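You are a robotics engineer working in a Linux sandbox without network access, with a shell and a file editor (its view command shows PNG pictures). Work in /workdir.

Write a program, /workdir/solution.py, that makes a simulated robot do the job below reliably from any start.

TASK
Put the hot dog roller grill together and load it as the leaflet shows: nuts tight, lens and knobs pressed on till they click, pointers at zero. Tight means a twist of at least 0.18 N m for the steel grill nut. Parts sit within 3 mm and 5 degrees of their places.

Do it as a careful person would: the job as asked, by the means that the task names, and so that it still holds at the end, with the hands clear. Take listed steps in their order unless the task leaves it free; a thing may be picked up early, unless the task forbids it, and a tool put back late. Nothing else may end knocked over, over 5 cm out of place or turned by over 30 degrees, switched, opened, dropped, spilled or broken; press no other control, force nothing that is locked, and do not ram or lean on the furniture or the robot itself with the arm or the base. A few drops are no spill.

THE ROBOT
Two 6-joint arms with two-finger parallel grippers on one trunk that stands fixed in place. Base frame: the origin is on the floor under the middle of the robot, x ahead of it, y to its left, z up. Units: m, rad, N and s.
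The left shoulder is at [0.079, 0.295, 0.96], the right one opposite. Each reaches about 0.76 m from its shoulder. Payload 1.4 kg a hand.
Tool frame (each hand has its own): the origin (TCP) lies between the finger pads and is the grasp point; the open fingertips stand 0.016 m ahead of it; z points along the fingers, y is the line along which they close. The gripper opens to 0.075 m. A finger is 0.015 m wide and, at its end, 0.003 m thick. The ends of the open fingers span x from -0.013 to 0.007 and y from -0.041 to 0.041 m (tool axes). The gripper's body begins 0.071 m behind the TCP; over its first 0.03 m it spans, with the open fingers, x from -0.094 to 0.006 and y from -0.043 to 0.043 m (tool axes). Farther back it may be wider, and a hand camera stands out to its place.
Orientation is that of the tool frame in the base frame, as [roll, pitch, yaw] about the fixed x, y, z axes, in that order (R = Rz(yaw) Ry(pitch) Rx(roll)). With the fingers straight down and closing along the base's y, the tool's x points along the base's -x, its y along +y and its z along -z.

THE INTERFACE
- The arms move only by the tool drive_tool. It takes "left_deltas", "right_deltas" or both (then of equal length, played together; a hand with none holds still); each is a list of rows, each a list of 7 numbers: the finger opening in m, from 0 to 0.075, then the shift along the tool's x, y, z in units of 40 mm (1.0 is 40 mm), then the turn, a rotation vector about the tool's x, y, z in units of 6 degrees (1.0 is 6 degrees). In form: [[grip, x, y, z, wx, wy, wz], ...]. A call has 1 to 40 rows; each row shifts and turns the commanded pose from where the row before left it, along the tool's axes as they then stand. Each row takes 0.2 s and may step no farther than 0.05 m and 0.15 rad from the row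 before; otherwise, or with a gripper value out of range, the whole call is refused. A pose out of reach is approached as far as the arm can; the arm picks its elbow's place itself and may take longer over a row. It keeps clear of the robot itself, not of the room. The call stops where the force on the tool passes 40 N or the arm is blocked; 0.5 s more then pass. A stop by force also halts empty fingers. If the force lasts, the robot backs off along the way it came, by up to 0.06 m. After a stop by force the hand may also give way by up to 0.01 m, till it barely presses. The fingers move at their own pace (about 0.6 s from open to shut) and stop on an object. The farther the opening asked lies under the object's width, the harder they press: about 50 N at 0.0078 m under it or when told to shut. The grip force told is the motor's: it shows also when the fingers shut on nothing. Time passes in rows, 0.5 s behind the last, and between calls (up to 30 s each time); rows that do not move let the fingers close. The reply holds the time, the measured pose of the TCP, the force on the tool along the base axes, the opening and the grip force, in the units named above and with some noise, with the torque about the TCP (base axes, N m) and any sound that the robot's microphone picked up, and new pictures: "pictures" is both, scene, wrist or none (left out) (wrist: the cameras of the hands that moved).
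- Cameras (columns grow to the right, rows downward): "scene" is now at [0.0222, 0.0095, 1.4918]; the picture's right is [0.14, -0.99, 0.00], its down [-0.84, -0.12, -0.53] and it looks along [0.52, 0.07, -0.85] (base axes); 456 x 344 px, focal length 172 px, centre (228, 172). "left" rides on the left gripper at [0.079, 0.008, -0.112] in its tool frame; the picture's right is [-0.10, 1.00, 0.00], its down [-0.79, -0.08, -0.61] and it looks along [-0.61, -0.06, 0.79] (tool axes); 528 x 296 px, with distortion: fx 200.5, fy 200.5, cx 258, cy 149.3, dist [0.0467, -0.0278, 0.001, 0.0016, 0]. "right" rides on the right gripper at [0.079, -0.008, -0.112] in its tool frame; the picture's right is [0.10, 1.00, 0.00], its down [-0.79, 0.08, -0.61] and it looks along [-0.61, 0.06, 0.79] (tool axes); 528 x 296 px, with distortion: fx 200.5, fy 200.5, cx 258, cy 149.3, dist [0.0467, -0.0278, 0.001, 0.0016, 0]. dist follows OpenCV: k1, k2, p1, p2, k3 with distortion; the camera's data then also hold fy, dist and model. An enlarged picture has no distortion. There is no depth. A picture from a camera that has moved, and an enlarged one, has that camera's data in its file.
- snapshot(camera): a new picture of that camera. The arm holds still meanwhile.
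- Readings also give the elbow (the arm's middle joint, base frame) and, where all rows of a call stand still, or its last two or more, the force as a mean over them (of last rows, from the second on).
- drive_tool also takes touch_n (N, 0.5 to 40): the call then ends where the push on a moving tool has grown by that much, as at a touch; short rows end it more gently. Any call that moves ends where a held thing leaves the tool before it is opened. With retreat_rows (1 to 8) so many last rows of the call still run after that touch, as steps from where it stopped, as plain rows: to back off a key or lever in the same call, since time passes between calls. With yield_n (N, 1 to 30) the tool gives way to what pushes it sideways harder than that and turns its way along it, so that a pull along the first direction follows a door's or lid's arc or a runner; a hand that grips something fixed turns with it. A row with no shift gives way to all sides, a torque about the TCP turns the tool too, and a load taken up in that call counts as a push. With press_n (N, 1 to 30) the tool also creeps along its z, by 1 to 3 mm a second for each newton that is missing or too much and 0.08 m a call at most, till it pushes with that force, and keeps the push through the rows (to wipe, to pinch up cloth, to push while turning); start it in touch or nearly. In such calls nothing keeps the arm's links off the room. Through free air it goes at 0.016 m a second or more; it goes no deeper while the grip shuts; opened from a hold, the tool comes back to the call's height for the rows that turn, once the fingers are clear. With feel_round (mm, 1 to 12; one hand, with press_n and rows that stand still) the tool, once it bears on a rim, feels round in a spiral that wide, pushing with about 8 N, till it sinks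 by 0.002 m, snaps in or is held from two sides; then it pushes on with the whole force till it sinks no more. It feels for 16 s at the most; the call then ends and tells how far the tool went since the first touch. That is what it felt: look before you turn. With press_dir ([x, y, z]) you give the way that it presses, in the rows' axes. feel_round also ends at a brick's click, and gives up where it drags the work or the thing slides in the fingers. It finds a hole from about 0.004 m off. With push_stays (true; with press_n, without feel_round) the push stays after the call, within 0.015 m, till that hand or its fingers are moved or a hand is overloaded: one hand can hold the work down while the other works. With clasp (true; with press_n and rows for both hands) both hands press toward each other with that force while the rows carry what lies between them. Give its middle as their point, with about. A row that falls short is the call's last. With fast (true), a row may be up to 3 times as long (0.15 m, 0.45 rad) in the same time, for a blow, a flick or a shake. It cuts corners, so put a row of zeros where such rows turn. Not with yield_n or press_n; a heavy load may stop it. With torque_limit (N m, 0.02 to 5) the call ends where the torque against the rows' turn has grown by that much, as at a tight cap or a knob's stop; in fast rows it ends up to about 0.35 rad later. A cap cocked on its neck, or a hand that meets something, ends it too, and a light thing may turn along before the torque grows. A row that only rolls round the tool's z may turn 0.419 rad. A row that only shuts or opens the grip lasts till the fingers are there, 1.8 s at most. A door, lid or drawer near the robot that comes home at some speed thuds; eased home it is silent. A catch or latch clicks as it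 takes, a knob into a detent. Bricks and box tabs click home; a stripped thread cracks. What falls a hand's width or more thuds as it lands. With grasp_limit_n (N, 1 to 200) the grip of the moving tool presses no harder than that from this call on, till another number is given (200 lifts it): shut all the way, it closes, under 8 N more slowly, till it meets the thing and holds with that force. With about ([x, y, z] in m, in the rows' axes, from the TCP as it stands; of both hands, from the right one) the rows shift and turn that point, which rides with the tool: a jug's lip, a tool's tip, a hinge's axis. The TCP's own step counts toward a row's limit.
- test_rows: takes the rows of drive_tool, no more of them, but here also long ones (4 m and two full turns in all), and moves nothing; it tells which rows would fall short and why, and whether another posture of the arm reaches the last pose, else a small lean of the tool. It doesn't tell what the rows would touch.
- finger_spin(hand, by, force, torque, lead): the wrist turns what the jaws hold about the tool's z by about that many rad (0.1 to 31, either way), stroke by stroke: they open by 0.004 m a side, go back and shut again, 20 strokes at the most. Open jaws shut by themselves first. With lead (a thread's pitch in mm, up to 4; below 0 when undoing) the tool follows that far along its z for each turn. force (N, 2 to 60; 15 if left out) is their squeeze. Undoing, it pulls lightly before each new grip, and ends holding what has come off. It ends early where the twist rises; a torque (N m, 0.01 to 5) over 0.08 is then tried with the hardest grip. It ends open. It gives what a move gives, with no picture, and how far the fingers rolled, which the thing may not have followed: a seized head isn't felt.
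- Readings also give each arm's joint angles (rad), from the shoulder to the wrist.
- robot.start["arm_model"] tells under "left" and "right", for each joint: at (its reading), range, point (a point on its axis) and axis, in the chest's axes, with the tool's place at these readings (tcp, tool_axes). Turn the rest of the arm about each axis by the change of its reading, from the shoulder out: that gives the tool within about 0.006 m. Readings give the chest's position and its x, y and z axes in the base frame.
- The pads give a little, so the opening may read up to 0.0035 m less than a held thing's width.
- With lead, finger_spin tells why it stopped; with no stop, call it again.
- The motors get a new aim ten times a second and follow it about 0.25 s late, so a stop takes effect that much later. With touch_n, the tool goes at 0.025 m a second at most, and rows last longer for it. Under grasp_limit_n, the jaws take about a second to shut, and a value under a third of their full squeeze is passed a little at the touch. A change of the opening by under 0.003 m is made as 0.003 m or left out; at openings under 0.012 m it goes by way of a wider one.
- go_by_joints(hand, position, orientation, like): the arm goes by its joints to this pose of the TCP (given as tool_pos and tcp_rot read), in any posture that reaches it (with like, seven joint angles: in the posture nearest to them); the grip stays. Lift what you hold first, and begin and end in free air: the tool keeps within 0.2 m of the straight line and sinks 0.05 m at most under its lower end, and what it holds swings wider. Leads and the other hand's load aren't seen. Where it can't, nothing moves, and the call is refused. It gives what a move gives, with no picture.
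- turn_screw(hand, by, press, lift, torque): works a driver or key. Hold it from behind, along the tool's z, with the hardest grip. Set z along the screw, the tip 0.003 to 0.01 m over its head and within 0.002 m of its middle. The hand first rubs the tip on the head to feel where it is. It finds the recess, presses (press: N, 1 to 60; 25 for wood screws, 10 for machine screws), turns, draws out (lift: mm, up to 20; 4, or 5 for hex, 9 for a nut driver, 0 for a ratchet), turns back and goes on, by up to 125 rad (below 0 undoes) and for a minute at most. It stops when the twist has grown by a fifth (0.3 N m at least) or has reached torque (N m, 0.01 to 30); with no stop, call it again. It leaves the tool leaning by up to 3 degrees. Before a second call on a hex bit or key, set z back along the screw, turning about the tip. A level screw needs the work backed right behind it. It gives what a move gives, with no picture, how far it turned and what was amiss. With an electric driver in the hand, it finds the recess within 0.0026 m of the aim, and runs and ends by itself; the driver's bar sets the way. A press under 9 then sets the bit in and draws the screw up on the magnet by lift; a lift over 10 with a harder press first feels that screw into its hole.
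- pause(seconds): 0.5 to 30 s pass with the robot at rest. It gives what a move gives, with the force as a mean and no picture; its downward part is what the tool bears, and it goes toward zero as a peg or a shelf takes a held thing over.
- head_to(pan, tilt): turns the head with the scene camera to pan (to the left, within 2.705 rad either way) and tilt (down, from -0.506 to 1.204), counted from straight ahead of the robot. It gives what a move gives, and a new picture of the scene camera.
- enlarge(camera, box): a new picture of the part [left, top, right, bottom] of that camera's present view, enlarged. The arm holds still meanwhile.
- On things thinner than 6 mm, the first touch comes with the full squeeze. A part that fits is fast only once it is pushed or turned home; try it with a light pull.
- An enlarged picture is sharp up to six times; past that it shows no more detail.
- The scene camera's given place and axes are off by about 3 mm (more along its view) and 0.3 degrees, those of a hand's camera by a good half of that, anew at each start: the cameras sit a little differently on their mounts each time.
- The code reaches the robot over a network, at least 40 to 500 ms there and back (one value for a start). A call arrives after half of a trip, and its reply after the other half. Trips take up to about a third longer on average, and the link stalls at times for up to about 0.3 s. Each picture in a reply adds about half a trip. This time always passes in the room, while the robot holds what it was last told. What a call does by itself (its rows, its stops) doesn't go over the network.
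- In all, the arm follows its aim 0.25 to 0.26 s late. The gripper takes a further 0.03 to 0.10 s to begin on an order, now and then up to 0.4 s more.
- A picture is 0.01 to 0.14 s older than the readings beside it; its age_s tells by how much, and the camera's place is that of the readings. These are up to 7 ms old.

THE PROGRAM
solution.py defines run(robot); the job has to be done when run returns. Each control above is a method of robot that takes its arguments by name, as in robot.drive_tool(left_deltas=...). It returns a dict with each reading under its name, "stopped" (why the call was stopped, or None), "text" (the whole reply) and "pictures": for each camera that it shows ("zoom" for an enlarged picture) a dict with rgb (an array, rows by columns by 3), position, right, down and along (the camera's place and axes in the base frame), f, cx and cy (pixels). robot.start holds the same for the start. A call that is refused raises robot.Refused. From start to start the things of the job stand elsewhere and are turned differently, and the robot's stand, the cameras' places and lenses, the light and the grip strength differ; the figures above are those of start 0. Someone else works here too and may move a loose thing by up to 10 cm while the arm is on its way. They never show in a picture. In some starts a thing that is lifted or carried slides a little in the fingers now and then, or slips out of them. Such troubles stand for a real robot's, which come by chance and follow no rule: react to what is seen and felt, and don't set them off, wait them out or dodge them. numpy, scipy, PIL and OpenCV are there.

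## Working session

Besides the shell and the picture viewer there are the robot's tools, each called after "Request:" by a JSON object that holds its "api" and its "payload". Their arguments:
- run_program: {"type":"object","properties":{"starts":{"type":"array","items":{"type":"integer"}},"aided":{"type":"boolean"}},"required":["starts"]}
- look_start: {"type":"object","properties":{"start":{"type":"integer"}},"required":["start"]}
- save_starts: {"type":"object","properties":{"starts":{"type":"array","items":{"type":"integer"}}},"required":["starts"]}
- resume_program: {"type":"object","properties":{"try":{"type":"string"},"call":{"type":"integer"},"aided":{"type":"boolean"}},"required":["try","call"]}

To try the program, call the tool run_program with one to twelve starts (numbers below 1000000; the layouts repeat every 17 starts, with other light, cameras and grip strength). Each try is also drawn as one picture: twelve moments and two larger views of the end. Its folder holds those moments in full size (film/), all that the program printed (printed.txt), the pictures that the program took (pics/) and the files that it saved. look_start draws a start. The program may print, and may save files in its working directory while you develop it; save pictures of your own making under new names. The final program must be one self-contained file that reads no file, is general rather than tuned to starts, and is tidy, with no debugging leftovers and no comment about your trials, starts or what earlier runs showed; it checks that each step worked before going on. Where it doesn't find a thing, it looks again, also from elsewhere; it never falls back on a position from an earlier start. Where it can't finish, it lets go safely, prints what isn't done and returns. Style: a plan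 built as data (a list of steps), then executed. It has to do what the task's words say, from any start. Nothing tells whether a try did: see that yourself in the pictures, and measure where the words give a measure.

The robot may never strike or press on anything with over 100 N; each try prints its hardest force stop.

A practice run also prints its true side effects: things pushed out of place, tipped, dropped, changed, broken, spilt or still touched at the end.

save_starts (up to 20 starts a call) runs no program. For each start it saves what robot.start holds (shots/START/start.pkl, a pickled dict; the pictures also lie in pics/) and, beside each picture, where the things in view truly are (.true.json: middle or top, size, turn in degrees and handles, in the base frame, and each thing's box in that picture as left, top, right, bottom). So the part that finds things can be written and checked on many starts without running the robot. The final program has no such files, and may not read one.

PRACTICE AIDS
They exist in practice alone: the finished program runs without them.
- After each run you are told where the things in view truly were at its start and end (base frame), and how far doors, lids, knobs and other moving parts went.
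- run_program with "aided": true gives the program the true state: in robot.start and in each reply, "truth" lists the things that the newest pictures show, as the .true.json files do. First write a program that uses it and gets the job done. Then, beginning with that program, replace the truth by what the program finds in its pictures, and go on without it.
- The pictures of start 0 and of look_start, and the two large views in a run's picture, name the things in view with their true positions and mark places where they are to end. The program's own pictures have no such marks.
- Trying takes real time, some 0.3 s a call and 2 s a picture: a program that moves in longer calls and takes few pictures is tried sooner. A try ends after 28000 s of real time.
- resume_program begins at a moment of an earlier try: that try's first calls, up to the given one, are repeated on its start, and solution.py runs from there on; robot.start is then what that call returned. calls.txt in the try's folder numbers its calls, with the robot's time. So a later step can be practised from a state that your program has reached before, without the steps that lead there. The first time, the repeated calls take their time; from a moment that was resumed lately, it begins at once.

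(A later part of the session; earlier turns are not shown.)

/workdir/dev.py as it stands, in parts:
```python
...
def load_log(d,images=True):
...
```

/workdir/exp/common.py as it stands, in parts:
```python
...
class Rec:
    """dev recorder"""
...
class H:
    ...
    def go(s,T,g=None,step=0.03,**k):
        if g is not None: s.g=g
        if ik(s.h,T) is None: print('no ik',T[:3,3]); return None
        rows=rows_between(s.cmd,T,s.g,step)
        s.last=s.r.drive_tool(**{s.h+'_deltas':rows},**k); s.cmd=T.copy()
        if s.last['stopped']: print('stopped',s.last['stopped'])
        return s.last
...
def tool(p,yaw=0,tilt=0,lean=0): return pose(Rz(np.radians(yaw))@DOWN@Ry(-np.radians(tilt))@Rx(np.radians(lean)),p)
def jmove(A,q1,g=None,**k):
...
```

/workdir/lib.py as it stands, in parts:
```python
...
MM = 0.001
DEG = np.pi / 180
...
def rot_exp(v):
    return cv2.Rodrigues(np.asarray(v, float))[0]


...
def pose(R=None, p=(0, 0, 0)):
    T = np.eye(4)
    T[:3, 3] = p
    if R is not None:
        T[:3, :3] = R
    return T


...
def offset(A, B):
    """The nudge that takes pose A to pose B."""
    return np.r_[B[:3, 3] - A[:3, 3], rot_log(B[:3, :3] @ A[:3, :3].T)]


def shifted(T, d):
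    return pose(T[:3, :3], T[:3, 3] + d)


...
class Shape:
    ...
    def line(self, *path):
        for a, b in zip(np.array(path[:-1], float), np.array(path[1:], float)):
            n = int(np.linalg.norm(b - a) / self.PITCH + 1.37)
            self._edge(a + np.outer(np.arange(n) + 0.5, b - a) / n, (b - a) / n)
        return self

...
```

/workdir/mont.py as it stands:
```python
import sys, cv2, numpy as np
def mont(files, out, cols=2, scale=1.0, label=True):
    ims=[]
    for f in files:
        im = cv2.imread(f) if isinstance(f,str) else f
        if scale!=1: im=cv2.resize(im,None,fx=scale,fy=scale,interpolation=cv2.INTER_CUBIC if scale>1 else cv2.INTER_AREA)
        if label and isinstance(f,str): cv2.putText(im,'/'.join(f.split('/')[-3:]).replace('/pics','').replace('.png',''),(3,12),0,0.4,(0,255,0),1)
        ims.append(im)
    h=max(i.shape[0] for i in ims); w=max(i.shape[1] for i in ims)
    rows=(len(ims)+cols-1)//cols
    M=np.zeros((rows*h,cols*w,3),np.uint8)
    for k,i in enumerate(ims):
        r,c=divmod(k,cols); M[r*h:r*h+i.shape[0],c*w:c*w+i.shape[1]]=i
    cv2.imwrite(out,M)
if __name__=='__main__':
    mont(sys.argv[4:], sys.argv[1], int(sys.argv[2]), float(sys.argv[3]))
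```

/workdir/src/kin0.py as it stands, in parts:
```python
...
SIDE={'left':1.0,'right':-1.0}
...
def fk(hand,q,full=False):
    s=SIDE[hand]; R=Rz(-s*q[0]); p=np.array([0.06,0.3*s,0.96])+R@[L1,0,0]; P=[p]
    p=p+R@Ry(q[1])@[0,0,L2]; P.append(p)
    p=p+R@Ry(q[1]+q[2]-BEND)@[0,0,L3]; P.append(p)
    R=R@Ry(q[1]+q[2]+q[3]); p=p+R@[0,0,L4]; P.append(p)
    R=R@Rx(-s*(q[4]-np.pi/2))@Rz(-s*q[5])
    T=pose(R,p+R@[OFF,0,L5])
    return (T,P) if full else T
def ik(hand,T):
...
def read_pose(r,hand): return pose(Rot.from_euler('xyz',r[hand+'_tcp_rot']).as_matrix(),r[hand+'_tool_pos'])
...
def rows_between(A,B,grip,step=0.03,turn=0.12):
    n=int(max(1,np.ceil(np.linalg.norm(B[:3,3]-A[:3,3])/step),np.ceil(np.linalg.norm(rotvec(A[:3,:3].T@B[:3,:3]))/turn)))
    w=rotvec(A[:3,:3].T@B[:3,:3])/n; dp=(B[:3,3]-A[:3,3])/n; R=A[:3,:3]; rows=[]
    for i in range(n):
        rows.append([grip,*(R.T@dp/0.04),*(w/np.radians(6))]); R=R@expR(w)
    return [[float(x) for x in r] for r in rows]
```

View /workdir/v/a.png

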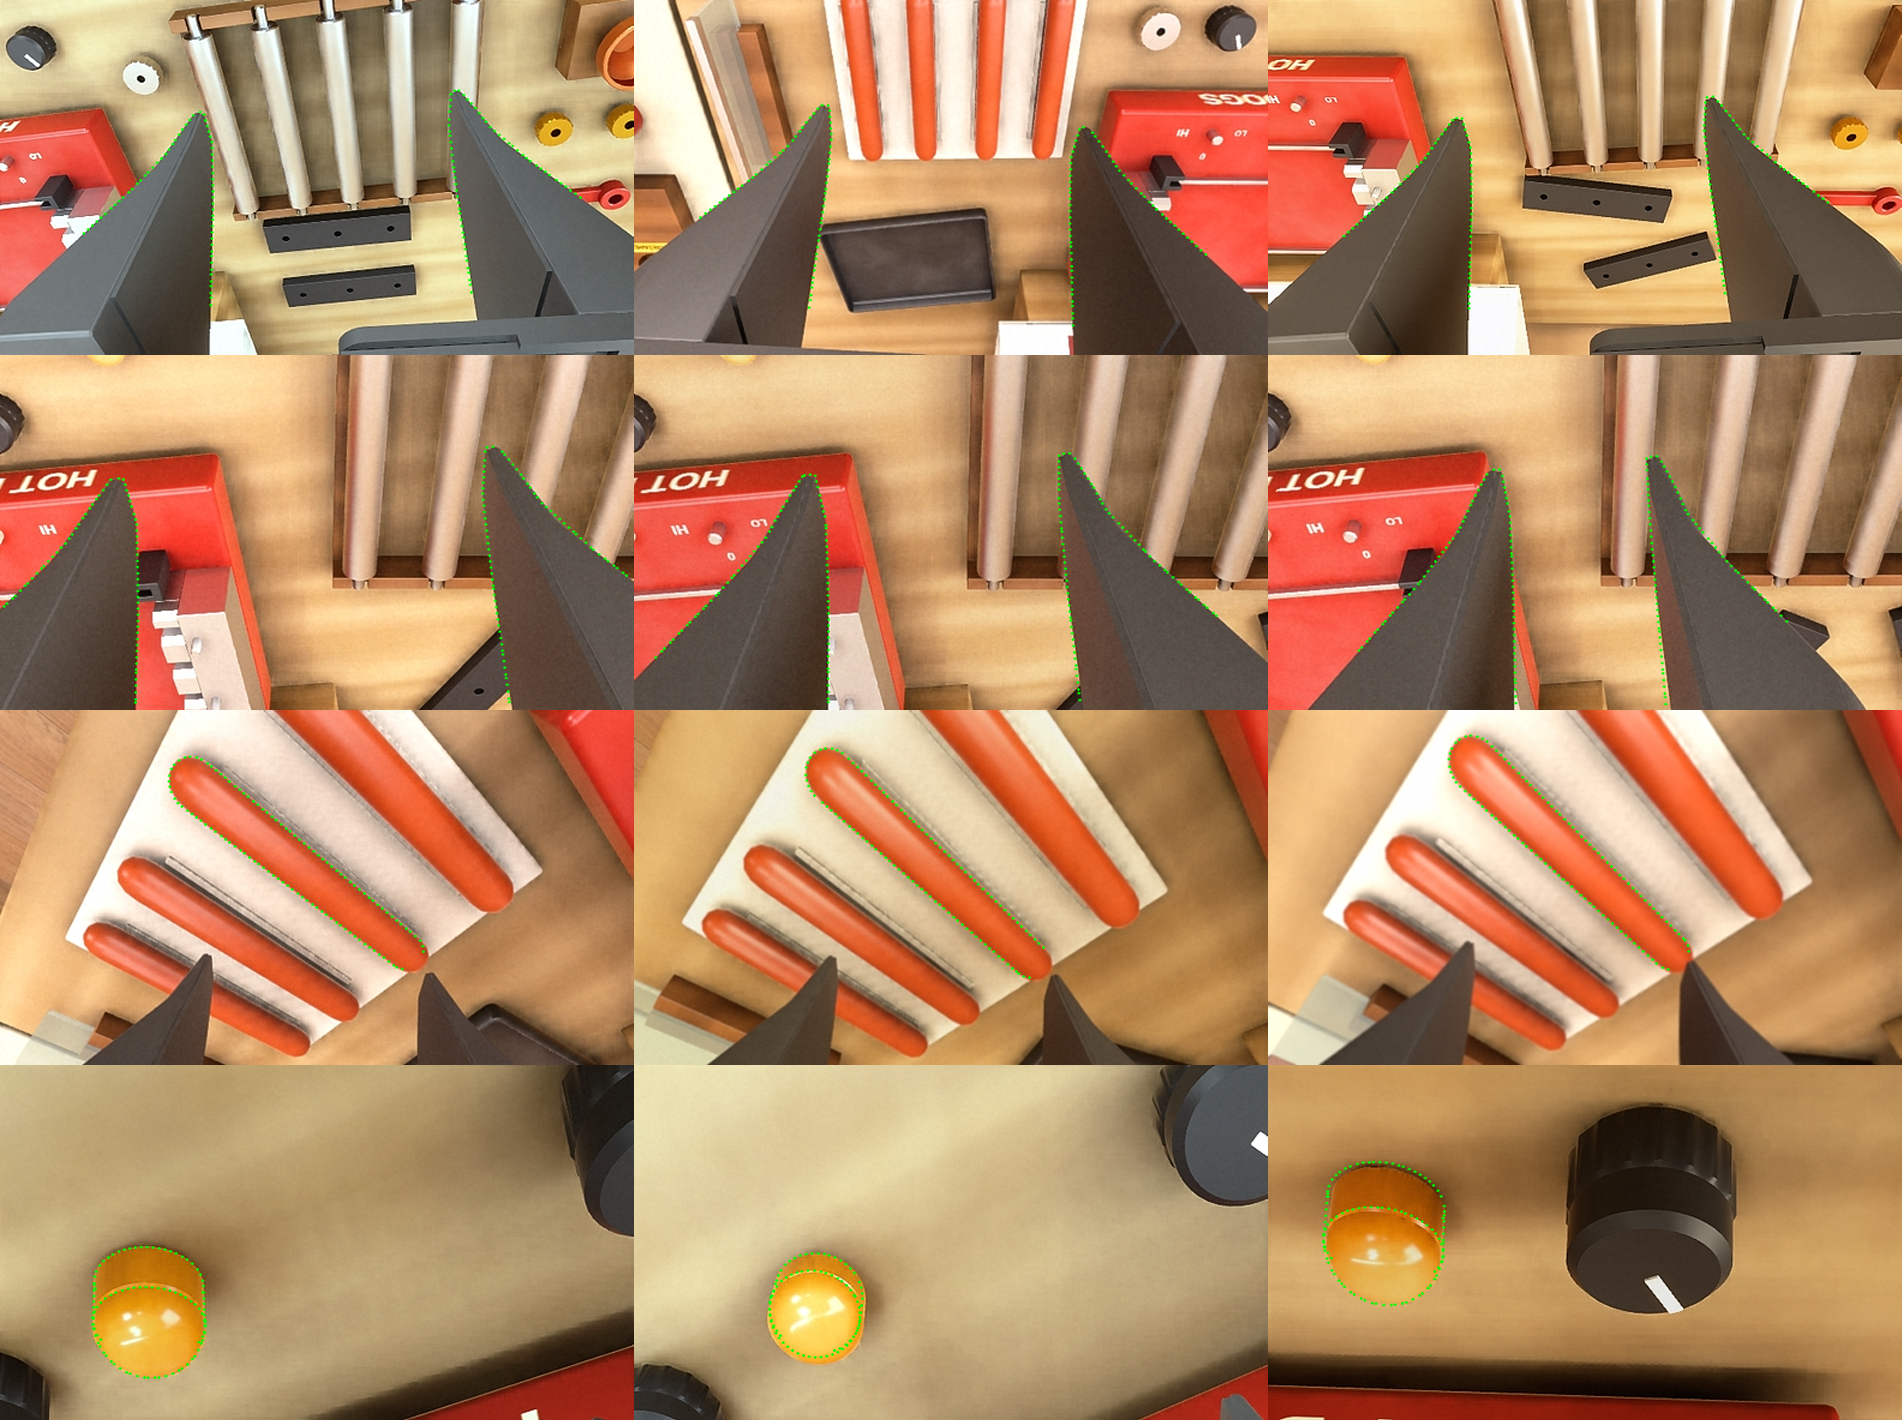

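```bash
cd /workdir && cat >> dev.py <<'E'
def plot(series,title='',size=(520,200)):
    w,h=size; im=np.full((h,w,3),255,np.uint8); lo=min(np.min(s) for s in series); hi=max(np.max(s) for s in series)+1e-9; n=max(len(s) for s in series)
    Y=lambda v:int(h-8-(v-lo)/(hi-lo)*(h-24)); step=10**np.floor(np.log10((hi-lo)/2)); step*=2 if (hi-lo)/step>10 else 1
    for g in np.arange(np.ceil(lo/step),hi/step)*step: cv2.line(im,(28,Y(g)),(w,Y(g)),(220,220,220)); cv2.putText(im,f'{g:.3g}',(0,Y(g)+3),0,.33,(0,0,0))
    for s,c in zip(series,[(0,0,0),(255,0,0),(0,0,255),(0,160,0),(200,0,200),(0,160,200)]):
        cv2.polylines(im,[np.array([(30+int(i*(w-34)/(n-1)),Y(v)) for i,v in enumerate(s)])],False,c,1,cv2.LINE_AA)
    cv2.putText(im,title,(40,11),0,.4,(0,0,0)); return im
E
sed -i '/import matplotlib/d; s/; fig,ax=plt.*/; ims={}/; s/ax\[a,c\].plot(cm.*/ims[a,c]=plot([cm[:,a]*u,rd[:,a]*u,tr[:,a]*u],f"axis {a} black cmd, blue read, red true")/; s/^plt.tight.*/mont([ims[k] for k in sorted(ims)],"v\/a.png",3)/' t1.py && python3 t1.py
```

```text
pause [570.8  53.1 872.2] [0.457, 1.086, 0.0, 0.625, 0.991, 1.62, 0.099]
pause [570.9  53.1 872.2] [0.457, 1.086, 0.0, 0.625, 0.991, 1.62, 0.099]
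pause [571.   53.1 872.3] [0.457, 1.086, 0.0, 0.625, 0.991, 1.62, 0.099]
0.7791416384494612Traceback (most recent call last):
  File "/workdir/t1.py", line 27, in <module>
    print(n,name,len(k.get('left_deltas',[])),(np.array(r['left_tool_pos'])*1e3).round(1),np.round(r['left_contact_force'],1),np.round(r['left_moment'],2),r.get('left_mean force'))
                                                        ~^^^^^^^^^^^^^^^^^
KeyError: 'left_tool_pos'
```

```bash
cd /workdir && sed -i 's/L\[-39:\]/L[-38:]/' t1.py && python3 t1.py
```

```text
pause [570.8  53.1 872.2] [0.457, 1.086, 0.0, 0.625, 0.991, 1.62, 0.099]
pause [570.9  53.1 872.2] [0.457, 1.086, 0.0, 0.625, 0.991, 1.62, 0.099]
pause [571.   53.1 872.3] [0.457, 1.086, 0.0, 0.625, 0.991, 1.62, 0.099]
0.7791416384494612
226 drive_tool 22 [572.2  53.6 852.9] [ 3.3 -1.3  1. ] [0.   0.   0.02] None
227 drive_tool 3 [571.7  53.8 852. ] [ 1.  -1.  -0.2] [ 0.03 -0.01 -0.03] [1.36, -0.81, 0.1]
228 drive_tool 3 [571.7  53.8 852. ] [ 1.5 -1.6  0. ] [ 0.02 -0.01 -0.01] [1.57, -0.65, 0.12]
229 drive_tool 1 [571.7  53.4 850.6] [ 1.2 -0.5 -0.7] [0.   0.02 0.04] None
230 drive_tool 1 [572.1  53.6 852. ] [ 0.3 -0.5  0. ] [ 0.02  0.   -0.01] None
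231 drive_tool 1 [572.   53.7 850.8] [ 1.8 -0.2  0.4] [-0.01  0.01  0.02] None
232 drive_tool 1 [572.   53.1 849.9] [ 2.1 -0.4  1. ] [0.   0.03 0.01] None
233 drive_tool 1 [572.4  53.4 849.5] [0.8 0.  0.4] [0.   0.   0.01] None
234 drive_tool 1 [572.4  53.4 849.6] [ 0.5 -0.4  0.9] [0.04 0.02 0.06] None
235 drive_tool 1 [572.1  52.6 847.5] [-1.6  0.8 -0.8] [-0.01  0.03 -0.02] None
236 drive_tool 1 [572.   53.3 846. ] [1.5 0.  0. ] [-0.01  0.04 -0.01] None
237 drive_tool 1 [572.2  53.  846.4] [-0.5  0.8  0.4] [ 0.   -0.02  0.  ] None
238 drive_tool 1 [573.   52.8 846.5] [0.  0.2 0.8] [-0.02  0.01  0.02] None
239 drive_tool 1 [572.8  52.7 846.6] [ 0.1 -0.3 -0.3] [-0.01 -0.02  0.02] None
240 drive_tool 1 [572.6  52.7 846.9] [ 0.1  0.3 -0.1] [-0.03 -0.01  0.  ] None
241 drive_tool 1 [572.4  52.8 847.8] [-0.5 -0.4 -0.2] [ 0.01 -0.02 -0.01] None
242 drive_tool 1 [572.9  54.4 849.5] [-2.6  1.  -0.5] [ 0.02 -0.04 -0.01] None
243 drive_tool 1 [572.5  52.6 851.7] [-1.5  1.1 -0.1] [-0.04  0.01  0.02] None
244 drive_tool 1 [573.   52.4 852.9] [-0.9  0.1  0.1] [-0.01 -0.04 -0.02] None
245 drive_tool 1 [573.5  52.5 856.5] [-0.9  0.  -0.8] [ 0.    0.   -0.02] None
246 drive_tool 1 [573.5  52.5 856.3] [-1.3  0.7 -0.9] [0.01 0.   0.01] None
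247 drive_tool 1 [573.5  53.5 857.1] [-3.6  1.5  0.1] [ 0.   -0.03  0.02] None
248 drive_tool 1 [573.4  52.4 858. ] [ 0.6 -0.1 -0.2] [-0.02  0.02  0.01] None
249 drive_tool 1 [573.4  52.4 857.8] [ 0.2 -0.7  0.6] [ 0.   -0.03  0.01] None
250 drive_tool 1 [572.5  52.8 857.5] [-1.2 -0.2  0.6] [-0.04 -0.01  0.03] None
251 drive_tool 1 [573.4  52.5 860.9] [ 1.3 -1.1 -0.5] [-0.02  0.   -0.01] None
252 drive_tool 1 [573.3  52.6 860.6] [-0.2 -0.3  0. ] [ 0.04 -0.03  0.04] None
253 drive_tool 1 [573.6  53.  864. ] [-3.4  2.2 -0.9] [-0.03  0.01  0.  ] None
254 drive_tool 1 [573.6  52.5 865.4] [ 0.3 -0.8 -0.4] [ 0.02 -0.03 -0.02] None
255 drive_tool 1 [574.9  51.8 866.1] [-1.5  0.9  0.4] [ 0.01 -0.01  0.  ] None
256 drive_tool 1 [574.7  53.2 864.6] [-2.4  0.9  0.7] [-0.03 -0.02 -0.03] None
257 drive_tool 1 [573.6  52.6 864.9] [-0.5  1.1 -0.3] [ 0.   -0.02 -0.03] None
258 drive_tool 1 [573.6  52.7 864.9] [ 0.4 -0.6  1. ] [0.01 0.   0.01] None
259 drive_tool 8 [572.7  52.8 835.4] [ 1.5 -0.7  0.7] [-0.02  0.02  0.  ] None
260 drive_tool 3 [572.7  53.  835.2] [-0.7 -0.1  0.1] [-0.01  0.    0.01] [-0.42, 0.3, -0.07]
261 drive_tool 10 [575.9  52.  805.2] [-0.3  1.1  4.9] [0.02 0.04 0.  ] [0.83, -0.28, 1.22]
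262 drive_tool 3 [575.7  51.6 805.4] [0.9 0.2 3.6] [0.02 0.02 0.  ] [0.36, 0.04, 3.9]
263 drive_tool 2 [571.6  53.9 838.2] [-1.1  0.1 -1. ] [-0.01 -0.02 -0.03] None
t: 187.0
left_tool_pos: [0.5759, 0.052, 0.8052]
left_tcp_rot: [-3.142, 0.447, 2.779]
left_contact_force: [-0.3, 1.1, 4.9]
left_mean force: [0.83, -0.28, 1.22]
left_moment: [0.02, 0.04, 0.0]
left_gripper_width: 0.0
left_gripper_force: 35.0
left_joint angles: [0.454, 1.126, 0.0, 0.815, 0.756, 1.611, 0.082]
left_elbow: [0.2921, 0.187, 1.074]
right_tool_pos: [0.1458, -0.4345, 0.9979]
right_tcp_rot: [-3.14, 0.036, 2.15]
right_contact_force: [-0.1, 0.2, 0.1]
right_mean force: [0.02, 0.04, -0.1]
right_moment: [0.0, 0.01, 0.0]
right_gripper_width: 0.075
right_gripper_force: 0.1
right_joint angles: [-1.0, -0.293, 0.0, 1.997, 1.4, 1.573, -0.009]
right_elbow: [0.03, -0.253, 1.2129]
left joints allow a turn about the tool's z of: [2.094, -1.92]
chest position: [-0.0001, 0.0002, 0.9598]
chest axes: [[1.0, 0.0, 0.0001], [0.0, 1.0, 0.0], [-0.0001, 0.0, 1.0]]
head pan, tilt: [0.138, 1.012]
pause [568.7  54.9 876.5] [0.456, 1.072, 0.0, 0.635, 0.998, 1.62, 0.096]
pause [568.7  55.  876.4] [0.456, 1.072, 0.0, 0.635, 0.998, 1.62, 0.096]
pause [568.7  55.2 876.2] [0.456, 1.072, 0.0, 0.635, 0.998, 1.62, 0.096]
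0.8081324065386186
pause [569.9  54.7 870.3] [0.454, 1.08, 0.0, 0.644, 0.983, 1.618, 0.099]
pause [569.9  54.8 870.3] [0.454, 1.08, 0.0, 0.644, 0.983, 1.618, 0.099]
pause [569.9  54.8 870.2] [0.454, 1.08, 0.0, 0.644, 0.983, 1.618, 0.099]
0.8043278185549076
```

View /workdir/v/a.png

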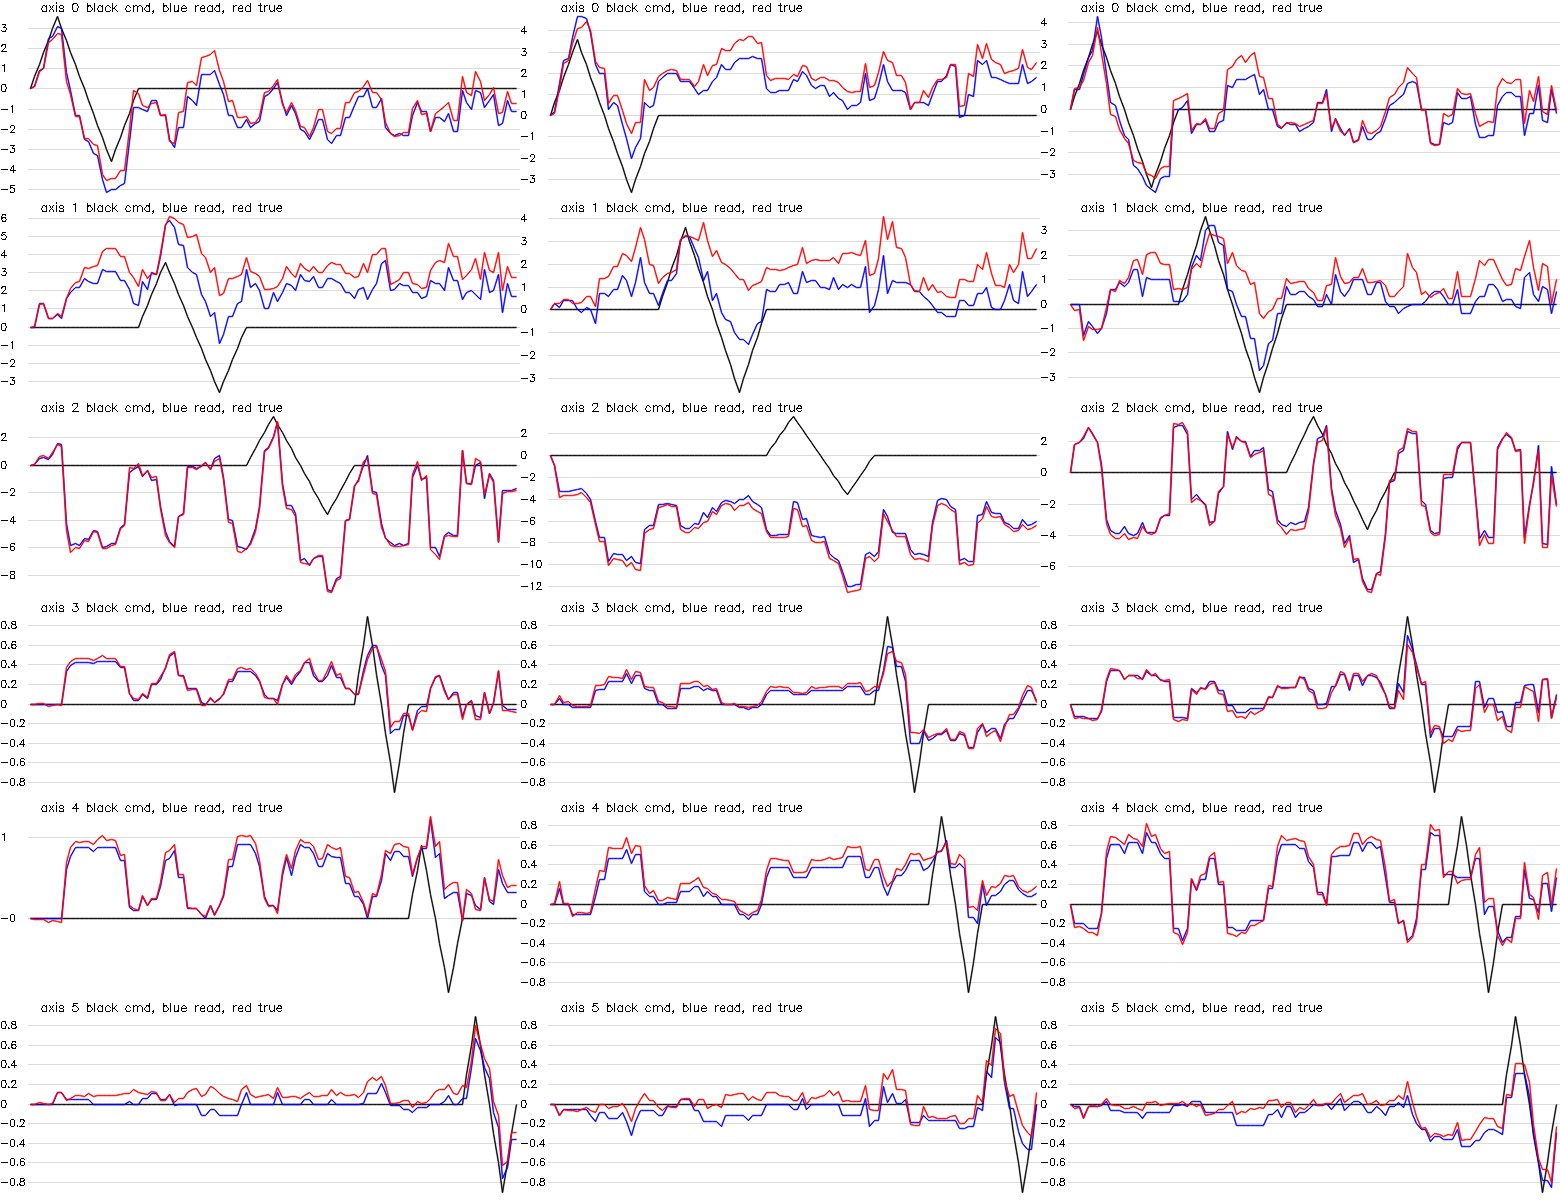

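```bash
cd /workdir && cat > t2.py <<'E'
from dev import *
from lib import *
sys.path.insert(0,'src'); import kin0
ims={}
for c,run in enumerate(['runs/009_start0','runs/009_start6','runs/009_start11']):
    L=load_log(run,False); cmd=kin0.read_pose(L[0][3],'left'); qs=[];qc=[]
    for n,name,k,r in L:
        for row in k.get('left_deltas',[]): cmd=cmd@pose(rot_exp(np.array(row[4:])*6*DEG),np.array(row[1:4])*.04)
        if 'left_deltas' in k and r['stopped']: break
        if len(k.get('left_deltas',[]))==1 or name=='pause': qs.append(kin0.ik('left',kin0.read_pose(r,'left'))); qc.append(kin0.ik('left',cmd))
    qs=np.array(qs)/DEG; qc=np.array(qc)/DEG
    for j in range(6): ims[j,c]=plot([qc[:,j]-qc[0,j],qs[:,j]-qc[0,j],qs[:,j]-qc[:,j]],f'joint {j+1} black cmd, blue read, red diff',(620,220))
mont([ims[k] for k in sorted(ims)],'v/a.png',3)
E
python3 t2.py
```

```text
(no output)
```

View /workdir/v/a.png

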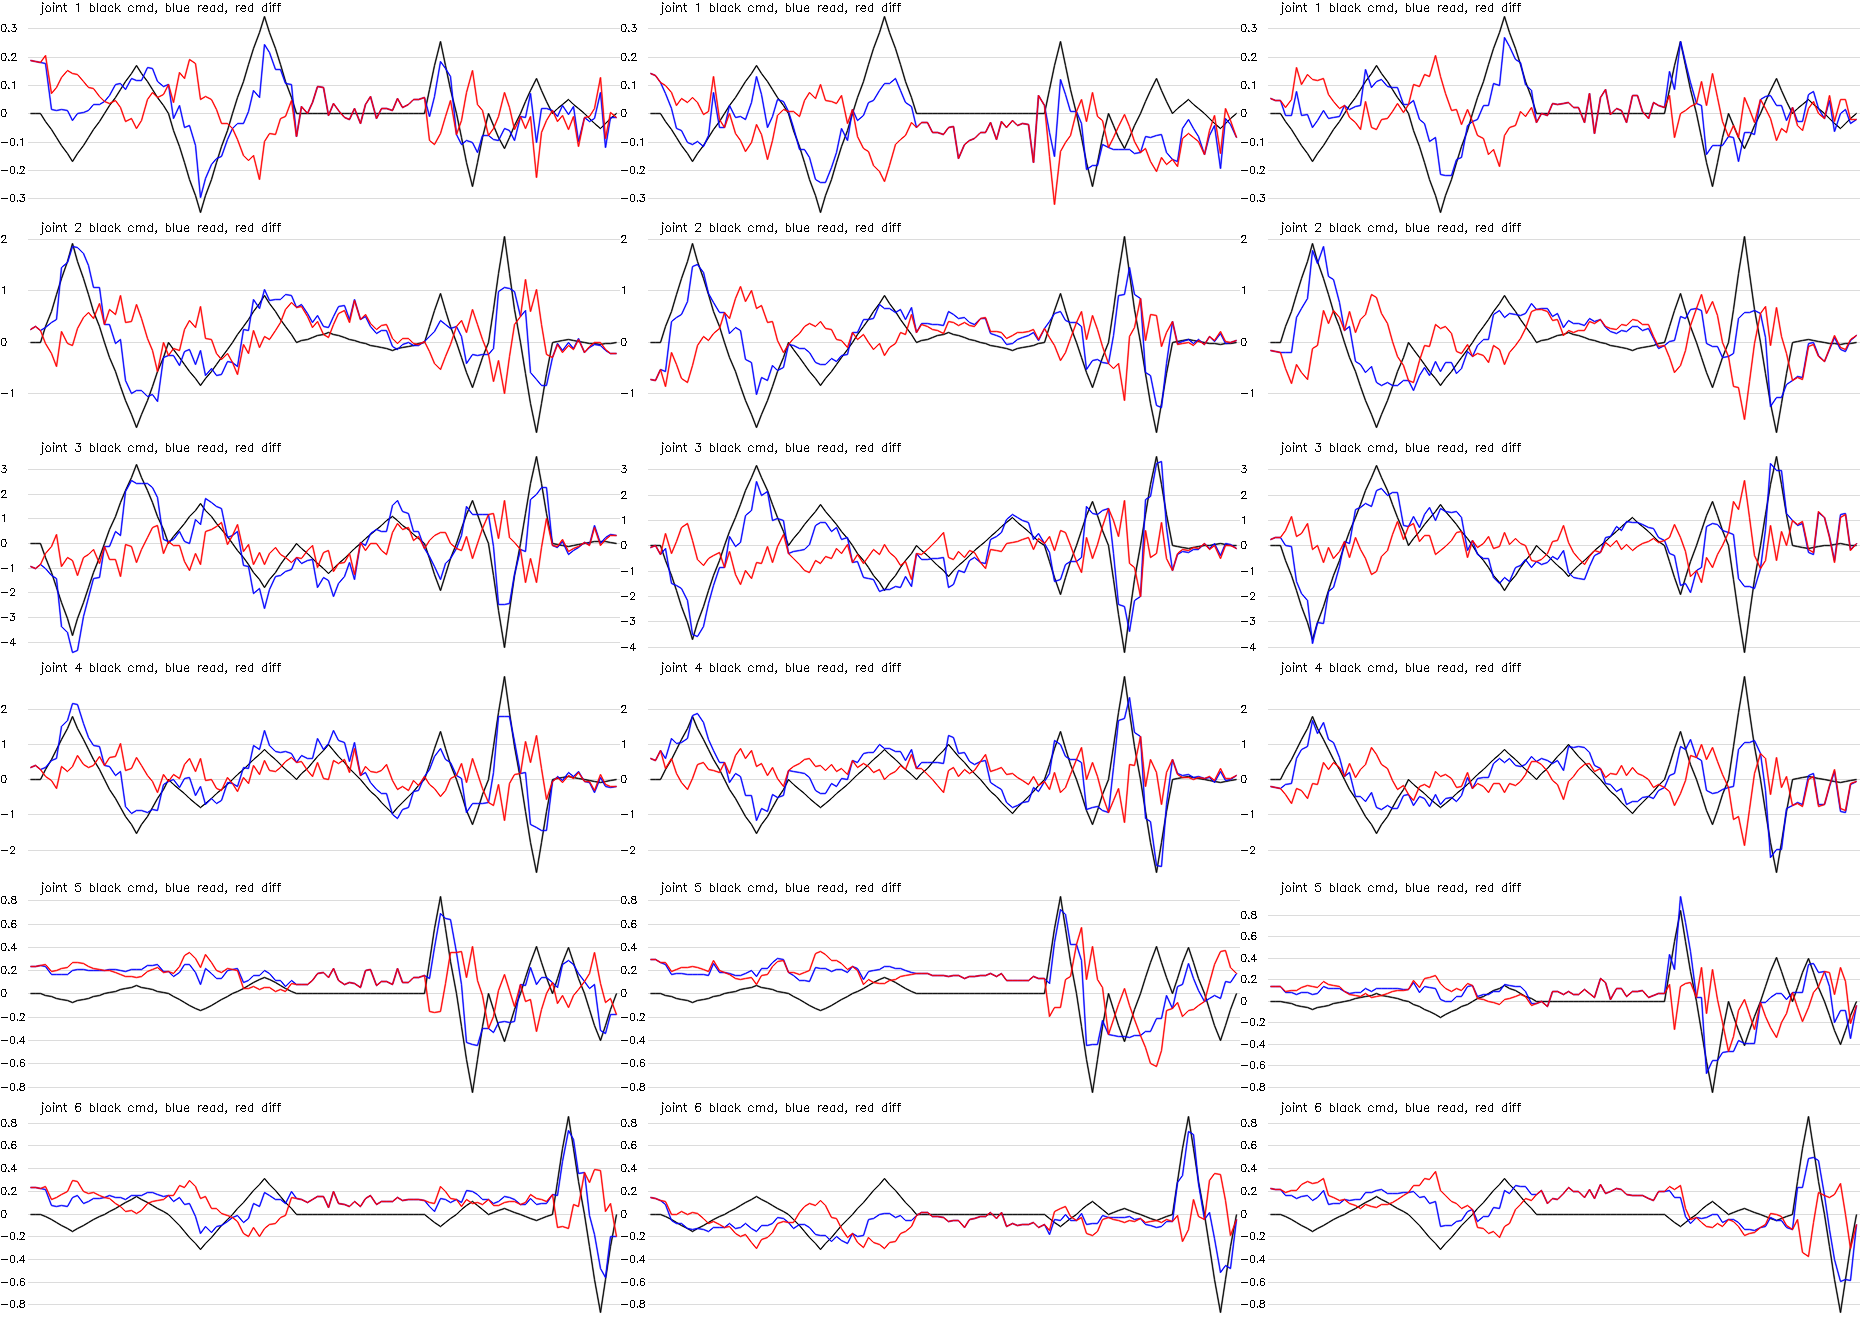

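```bash
cd /workdir && cat > exp/e7.py <<'E'
def run(robot):
    robot=Rec(robot); arms={h:H(robot,h) for h in SIDE}; L,R=arms['left'],arms['right']
    G=np.array([.57,.015,.74])
    jmove(L,ik('left',tool([.36,.3,1.0])),0.03)
    def rep(tag,E):
        E=np.array(E)*[1e3,1e3,1e3,57,57,57]; print(tag.ljust(10),'mean',E.mean(0).round(2),'sd',E.std(0).round(2))
    def err(T): return offset(T,read_pose(L.last,'left'))
    for T in (tool(G+[.0,.04,.13],-20,25),tool(G+[.0,.06,.13],-20,38)):
        jmove(L,ik('left',shifted(T,[-.03,0,.04]))); L.go(T); print(ik('left',T))
        E=[]
        for i in range(10): L.go(shifted(T,[0,0,(-1)**i*.02*MM])); E.append(err(T))
        rep('tiny',E); L.go(T)
        for tag,step,extra,k in (('1row',.02,0,{}),('4rows',.0031,0,{}),('16rows',.00076,0,{}),('4+still',.0031,4,{}),('dither',.0031,-1,{}),('touch',.0031,0,dict(touch_n=25))):
            E=[]
            for i in range(7):
                L.go(shifted(T,[0,0,.012])); rows=rows_between(L.cmd,T,.03,step)
                if extra>0: rows+=[[.03,0,0,0,0,0,0]]*extra
                if extra<0:
                    q=ik('left',T); A=T
                    for a in (.8,-.65,.5,-.35,.2,-.1,0):
                        B=fk('left',q+a*np.array([.25,1,-1.3,.8,.5,.4])*DEG); rows+=rows_between(A,B,.03); A=B
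                L.last=robot.drive_tool(left_deltas=rows,**k); L.cmd=T; E.append(err(T))
            rep(tag,E)
E
cat src/kin0.py lib.py exp/common.py exp/e7.py > solution.py
```

```text
(no output)
```

Request:
{"api": "run_program", "payload": {"starts": [0,6], "aided": true}}

```text
start 0: the program ran to its end; ended at 288 s after 195 calls; force stops 0; side effects: none; picture: runs/010_start0/film.png
truly, at the start (base frame, m): roller grill middle [0.57, 0.015, 0.795], turned -90.0 degrees; black drip pan middle [0.71, -0.352, 0.748], turned -79.0 degrees; grill roller middle [0.462, 0.427, 0.76], turned 2.0 degrees; grill roller middle [0.463, 0.377, 0.76], turned 2.0 degrees; grill roller middle [0.465, 0.327, 0.76], turned 2.0 degrees; grill roller middle [0.467, 0.277, 0.76], turned 2.0 degrees; grill roller middle [0.468, 0.226, 0.76], turned 2.0 degrees; axle cover middle [0.644, 0.315, 0.746], turned -6.0 degrees; axle cover middle [0.768, 0.318, 0.746], turned 57.0 degrees; splash guard middle [0.475, -0.403, 0.782], turned -7.0 degrees; smoked wiener middle [0.468, -0.173, 0.756], turned 0.0 degrees; smoked wiener middle [0.468, -0.223, 0.756], turned 0.0 degrees; smoked wiener middle [0.468, -0.277, 0.756], turned 0.0 degrees; smoked wiener middle [0.468, -0.323, 0.756], turned 0.0 degrees; steel grill nut middle [0.425, 0.138, 0.749], turned -26.0 degrees; grill knob middle [0.367, 0.066, 0.751], turned -109.0 degrees
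truly, at the end (base frame, m): roller grill middle [0.57, 0.015, 0.795], turned -90.0 degrees; black drip pan middle [0.71, -0.352, 0.748], turned -79.0 degrees; grill roller middle [0.462, 0.427, 0.76], turned 2.0 degrees; grill roller middle [0.463, 0.377, 0.76], turned 2.0 degrees; grill roller middle [0.465, 0.327, 0.76], turned 2.0 degrees; grill roller middle [0.467, 0.277, 0.76], turned 2.0 degrees; grill roller middle [0.468, 0.226, 0.76], turned 2.0 degrees; axle cover middle [0.644, 0.315, 0.746], turned -6.0 degrees; axle cover middle [0.768, 0.318, 0.746], turned 57.0 degrees; splash guard middle [0.475, -0.403, 0.782], turned -7.0 degrees; smoked wiener middle [0.468, -0.173, 0.756], turned 0.0 degrees; smoked wiener middle [0.468, -0.223, 0.756], turned 0.0 degrees; smoked wiener middle [0.468, -0.277, 0.756], turned 0.0 degrees; smoked wiener middle [0.468, -0.323, 0.756], turned 0.0 degrees; steel grill nut middle [0.425, 0.138, 0.749], turned -26.0 degrees; grill knob middle [0.367, 0.066, 0.751], turned -109.0 degrees
[0.4535 1.0793 0.6454 0.9827 1.6149 0.0947]
tiny       mean [ 1.34 -1.43  3.9  -0.17 -0.71  0.29] sd [0.07 0.06 0.   0.   0.   0.  ]
1row       mean [-2.57  0.23 -3.89  0.51  0.67 -0.04] sd [0.69 0.26 1.07 0.05 0.1  0.07]
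4rows      mean [-1.33  0.77 -3.61  0.46  0.47  0.02] sd [0.5  0.22 1.59 0.09 0.18 0.04]
16rows     mean [-0.07  0.33 -3.24  0.42  0.36  0.  ] sd [0.72 0.47 0.69 0.05 0.06 0.06]
4+still    mean [ 0.51  0.43 -3.73  0.45  0.43  0.02] sd [0.4  0.5  0.84 0.07 0.11 0.04]
dither     mean [ 0.03  0.59 -0.96  0.15  0.17  0.05] sd [0.62 0.23 2.22 0.14 0.23 0.06]
touch      mean [-1.33  1.53 -1.81  0.28  0.48 -0.07] sd [0.73 0.8  1.93 0.09 0.21 0.09]
[0.4247 0.7535 1.3229 0.4034 1.6173 0.0597]
tiny       mean [-3.65  2.5   2.27  0.1   0.34  0.01] sd [0.15 0.   0.09 0.   0.   0.  ]
1row       mean [-1.33  0.93  4.97 -0.08 -0.19 -0.02] sd [0.63 0.47 0.91 0.04 0.14 0.06]
4rows      mean [ 0.36  0.01  6.04 -0.09 -0.27 -0.01] sd [0.79 0.5  0.48 0.03 0.04 0.03]
16rows     mean [-1.21  0.86  2.17  0.01  0.01 -0.  ] sd [0.69 0.45 1.15 0.04 0.07 0.04]
4+still    mean [-0.99  1.07  2.4  -0.05 -0.18  0.  ] sd [0.31 0.24 0.41 0.02 0.04 0.03]
dither     mean [-0.37  0.97  0.13  0.01  0.06 -0.01] sd [0.36 0.3  0.68 0.02 0.05 0.07]
touch      mean [ 1.36  0.    3.27 -0.07 -0.21  0.08] sd [0.69 0.46 1.07 0.03 0.12 0.06]

start 6: the program ran to its end; ended at 322 s after 195 calls; force stops 0; side effects: none; picture: runs/010_start6/film.png
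truly, at the start (base frame, m): roller grill middle [0.57, 0.015, 0.795], turned -90.0 degrees; black drip pan middle [0.722, -0.308, 0.748], turned 22.0 degrees; grill roller middle [0.512, 0.448, 0.76], turned -7.0 degrees; grill roller middle [0.505, 0.399, 0.76], turned -7.0 degrees; grill roller middle [0.499, 0.349, 0.76], turned -7.0 degrees; grill roller middle [0.493, 0.3, 0.76], turned -7.0 degrees; grill roller middle [0.486, 0.249, 0.76], turned -7.0 degrees; axle cover middle [0.788, 0.315, 0.746], turned -7.0 degrees; axle cover middle [0.68, 0.339, 0.746], turned 178.0 degrees; splash guard middle [0.501, -0.391, 0.782], turned 3.0 degrees; smoked wiener middle [0.468, -0.174, 0.756], turned 0.0 degrees; smoked wiener middle [0.468, -0.224, 0.756], turned 0.0 degrees; smoked wiener middle [0.468, -0.277, 0.756], turned 0.0 degrees; smoked wiener middle [0.468, -0.324, 0.756], turned 0.0 degrees; steel grill nut middle [0.445, 0.182, 0.749], turned -116.0 degrees; grill knob middle [0.36, 0.032, 0.751], turned 139.0 degrees
truly, at the end (base frame, m): roller grill middle [0.57, 0.015, 0.795], turned -90.0 degrees; black drip pan middle [0.722, -0.308, 0.748], turned 22.0 degrees; grill roller middle [0.512, 0.448, 0.76], turned -7.0 degrees; grill roller middle [0.505, 0.399, 0.76], turned -7.0 degrees; grill roller middle [0.499, 0.349, 0.76], turned -7.0 degrees; grill roller middle [0.493, 0.3, 0.76], turned -7.0 degrees; grill roller middle [0.486, 0.249, 0.76], turned -7.0 degrees; axle cover middle [0.788, 0.315, 0.746], turned -7.0 degrees; axle cover middle [0.68, 0.339, 0.746], turned 178.0 degrees; splash guard middle [0.501, -0.391, 0.782], turned 3.0 degrees; smoked wiener middle [0.468, -0.174, 0.756], turned 0.0 degrees; smoked wiener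 middle [0.468, -0.224, 0.756], turned 0.0 degrees; smoked wiener middle [0.468, -0.277, 0.756], turned 0.0 degrees; smoked wiener middle [0.468, -0.324, 0.756], turned 0.0 degrees; steel grill nut middle [0.445, 0.182, 0.749], turned -116.0 degrees; grill knob middle [0.36, 0.032, 0.751], turned 139.0 degrees
[0.4535 1.0793 0.6454 0.9827 1.6149 0.0947]
tiny       mean [-0.68  0.74  2.03  0.14 -0.15  0.39] sd [0.04 0.09 0.05 0.   0.   0.03]
1row       mean [ 0.03  0.19  0.94  0.13 -0.08  0.32] sd [1.09 0.66 2.16 0.15 0.31 0.05]
4rows      mean [-0.46  1.03  0.37  0.17 -0.08  0.3 ] sd [0.44 0.32 0.77 0.03 0.07 0.04]
16rows     mean [ 0.91  0.51  2.19  0.04 -0.23  0.33] sd [1.18 0.59 0.8  0.08 0.1  0.03]
4+still    mean [ 1.49  0.07  0.21  0.13 -0.11  0.27] sd [0.66 0.32 1.51 0.1  0.16 0.02]
dither     mean [ 0.    0.84 -0.31  0.13  0.11  0.17] sd [0.4  0.23 1.27 0.09 0.12 0.1 ]
touch      mean [-0.74  1.4   0.57  0.09  0.17  0.05] sd [0.62 0.61 0.91 0.03 0.1  0.05]
[0.4247 0.7535 1.3229 0.4034 1.6173 0.0597]
tiny       mean [-4.11  2.66  0.05  0.13  0.56  0.03] sd [0.13 0.05 0.08 0.01 0.02 0.  ]
1row       mean [-0.47  0.54  5.09 -0.16 -0.2   0.04] sd [0.54 0.5  0.55 0.08 0.14 0.05]
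4rows      mean [ 0.03  0.31  4.77 -0.1  -0.07  0.  ] sd [0.65 0.55 0.38 0.02 0.06 0.04]
16rows     mean [-1.14  1.07  1.91 -0.01  0.01  0.02] sd [0.88 0.35 0.89 0.04 0.09 0.02]
4+still    mean [-0.84  0.96  2.3  -0.1  -0.17 -0.02] sd [0.62 0.43 0.73 0.05 0.09 0.05]
dither     mean [-0.31  1.51 -0.96  0.14  0.13  0.09] sd [0.32 0.45 0.93 0.04 0.12 0.06]
touch      mean [ 1.97  0.54  3.84 -0.05 -0.23  0.11] sd [0.68 0.47 0.91 0.04 0.07 0.02]
```

```bash
cd /workdir && cat > t2.py <<'E'
from dev import *
from lib import *
sys.path.insert(0,'src'); import kin0
def jac(h,q): T=kin0.fk(h,q); return np.array([offset(T,kin0.fk(h,q+e*1e-6))/1e-6 for e in np.eye(6)]).T
for run in ['runs/009_start0','runs/009_start6','runs/009_start11','runs/010_start0','runs/010_start6']:
    L=load_log(run,False); cmd=kin0.read_pose(L[0][3],'left'); D=[];Tq=[]
    for n,name,k,r in L:
        for row in k.get('left_deltas',[]): cmd=cmd@pose(rot_exp(np.array(row[4:])*6*DEG),np.array(row[1:4])*.04)
        if 'left_deltas' in k:
            if r['stopped']: break
            q=kin0.ik('left',kin0.read_pose(r,'left')); qc=kin0.ik('left',cmd)
            D.append(qc-q); Tq.append(jac('left',q).T@np.r_[r['left_contact_force'],r['left_moment']])
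    D=np.array(D);Tq=np.array(Tq)
    print(run,'K',[round(-np.polyfit(D[:,j],Tq[:,j],1)[0],1) for j in range(6)],'corr',[round(np.corrcoef(D[:,j],Tq[:,j])[0,1],2) for j in range(6)],(D.std(0)/DEG).round(2),(D.mean(0)/DEG).round(2))
L=load_log('runs/009_start6',False)
for n,name,k,r in L[-38:]: print(n,(np.array(r['left_tool_pos'])*1e3).round(1),np.round(r['left_contact_force'],1),np.round(r['left_moment'],2),r['stopped'] and r['stopped'][:30]) if n>255 or n<229 else 0
E
python3 t2.py | sed 's/np.float64//g'
```

```text
runs/009_start0 K [(6.2), (-6.2), (2.5), (-8.9), (-4.4), (2.3)] corr [(-0.03), (0.11), (-0.06), (0.14), (0.13), (-0.16)] [0.09 0.39 0.6  0.38 0.14 0.12] [-0.01 -0.14  0.15 -0.15 -0.12 -0.1 ]
runs/009_start6 K [(-0.9), (-6.7), (6.4), (-3.5), (0.5), (0.9)] corr [(0.0), (0.11), (-0.15), (0.06), (-0.02), (-0.06)] [0.08 0.36 0.58 0.37 0.2  0.12] [ 0.05 -0.12  0.21 -0.21 -0.11  0.07]
runs/009_start11 K [(7.0), (-20.8), (15.3), (-21.2), (1.6), (0.1)] corr [(-0.03), (0.42), (-0.34), (0.39), (-0.04), (-0.01)] [0.07 0.46 0.64 0.47 0.14 0.16] [-0.01 -0.03 -0.12  0.02 -0.05 -0.08]
runs/010_start0 K [(0.4), (-3.7), (4.8), (-11.2), (1.5), (-1.7)] corr [(-0.0), (0.11), (-0.18), (0.27), (-0.04), (0.12)] [0.09 0.61 0.92 0.52 0.14 0.12] [ 0.01  0.1  -0.16 -0.06 -0.07  0.02]
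runs/010_start6 K [(-28.0), (9.7), (2.7), (2.5), (3.6), (-1.2)] corr [(0.14), (-0.2), (-0.1), (-0.06), (-0.14), (0.09)] [0.08 0.48 0.87 0.46 0.17 0.13] [ 0.05  0.07 -0.25 -0.04 -0.08 -0.07]
226 [571.8  54.5 862.6] [ 0.4  0.  -0.2] [-0.02  0.02  0.01] stopped in row 4 (left hand): 
227 [572.1  55.2 862.7] [ 0.  -0.3 -0.3] [ 0.02 -0.02  0.  ] None
228 [572.   55.  863.1] [ 0.  -0.4 -0.5] [-0.02 -0.04  0.01] None
256 [571.6  54.9 869.4] [-0.4  0.8  0. ] [ 0.01  0.   -0.02] None
257 [571.5  54.8 869.9] [-0.5 -0.7 -0.8] [0.01 0.01 0.  ] None
258 [570.9  54.  870.9] [ 0.6 -0.9  0.2] [ 0.   -0.01  0.  ] None
259 [571.5  54.8 847.1] [-0.1 -0.5  0.7] [ 0.02  0.01 -0.03] None
260 [571.5  54.9 847.1] [0.4 0.5 0.8] [ 0.    0.   -0.04] None
261 [571.6  53.4 806.5] [ 1.  -0.2  1.3] [ 0.01  0.03 -0.04] None
262 [571.9  53.9 806.7] [ 0.1  0.2 -0.1] [-0.05  0.   -0.02] None
263 [570.1  55.9 845.1] [ 3.9 -2.   0.1] [-0.01  0.    0.03] None
```

```bash
cd /workdir && cat > exp/e8.py <<'E'
def run(robot):
    robot=Rec(robot); arms={h:H(robot,h) for h in SIDE}; L,R=arms['left'],arms['right']
    G=np.array([.57,.015,.74])
    jmove(L,ik('left',tool([.36,.3,1.0])),0.0)
    def rep(tag):
        r=L.last; print(tag,(offset(L.cmd,read_pose(r,'left'))*[1e3,1e3,1e3,57,57,57]).round(1),(np.array(r['left_tool_pos'])*1e3).round(1),np.round(r.get('left_mean force') or r['left_contact_force'],1),np.round(r['left_moment'],2))
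    T=tool(G+[.01,.02,.07],-25,30); jmove(L,ik('left',shifted(T,[-.03,0,.08]))); L.go(T); z=[[0.,0,0,0,0,0,0]]
    for i in range(14):
        T=shifted(T,[0,0,-.004]); L.go(T); L.last=robot.drive_tool(left_deltas=z*4); rep('down')
        if (L.last['left_mean force'][2])>25: break
    for i in range(i+4):
        T=shifted(T,[0,0,.004]); L.go(T); L.last=robot.drive_tool(left_deltas=z*4); rep('up')
    T=shifted(T,[0,0,-.022]); L.go(T)
    for n in (5,15,25):
        L.last=robot.drive_tool(left_deltas=z*20,press_n=n,press_dir=list(read_pose(L.last,'left')[:3,:3].T@[0,0,-1])); rep(f'press{n}'); print(L.last['stopped'])
        L.last=robot.drive_tool(left_deltas=z*4); rep('after')
    L.go(shifted(T,[0,0,.06])); rep('up')
E
cat src/kin0.py lib.py exp/common.py exp/e8.py > solution.py
```

```text
(no output)
```

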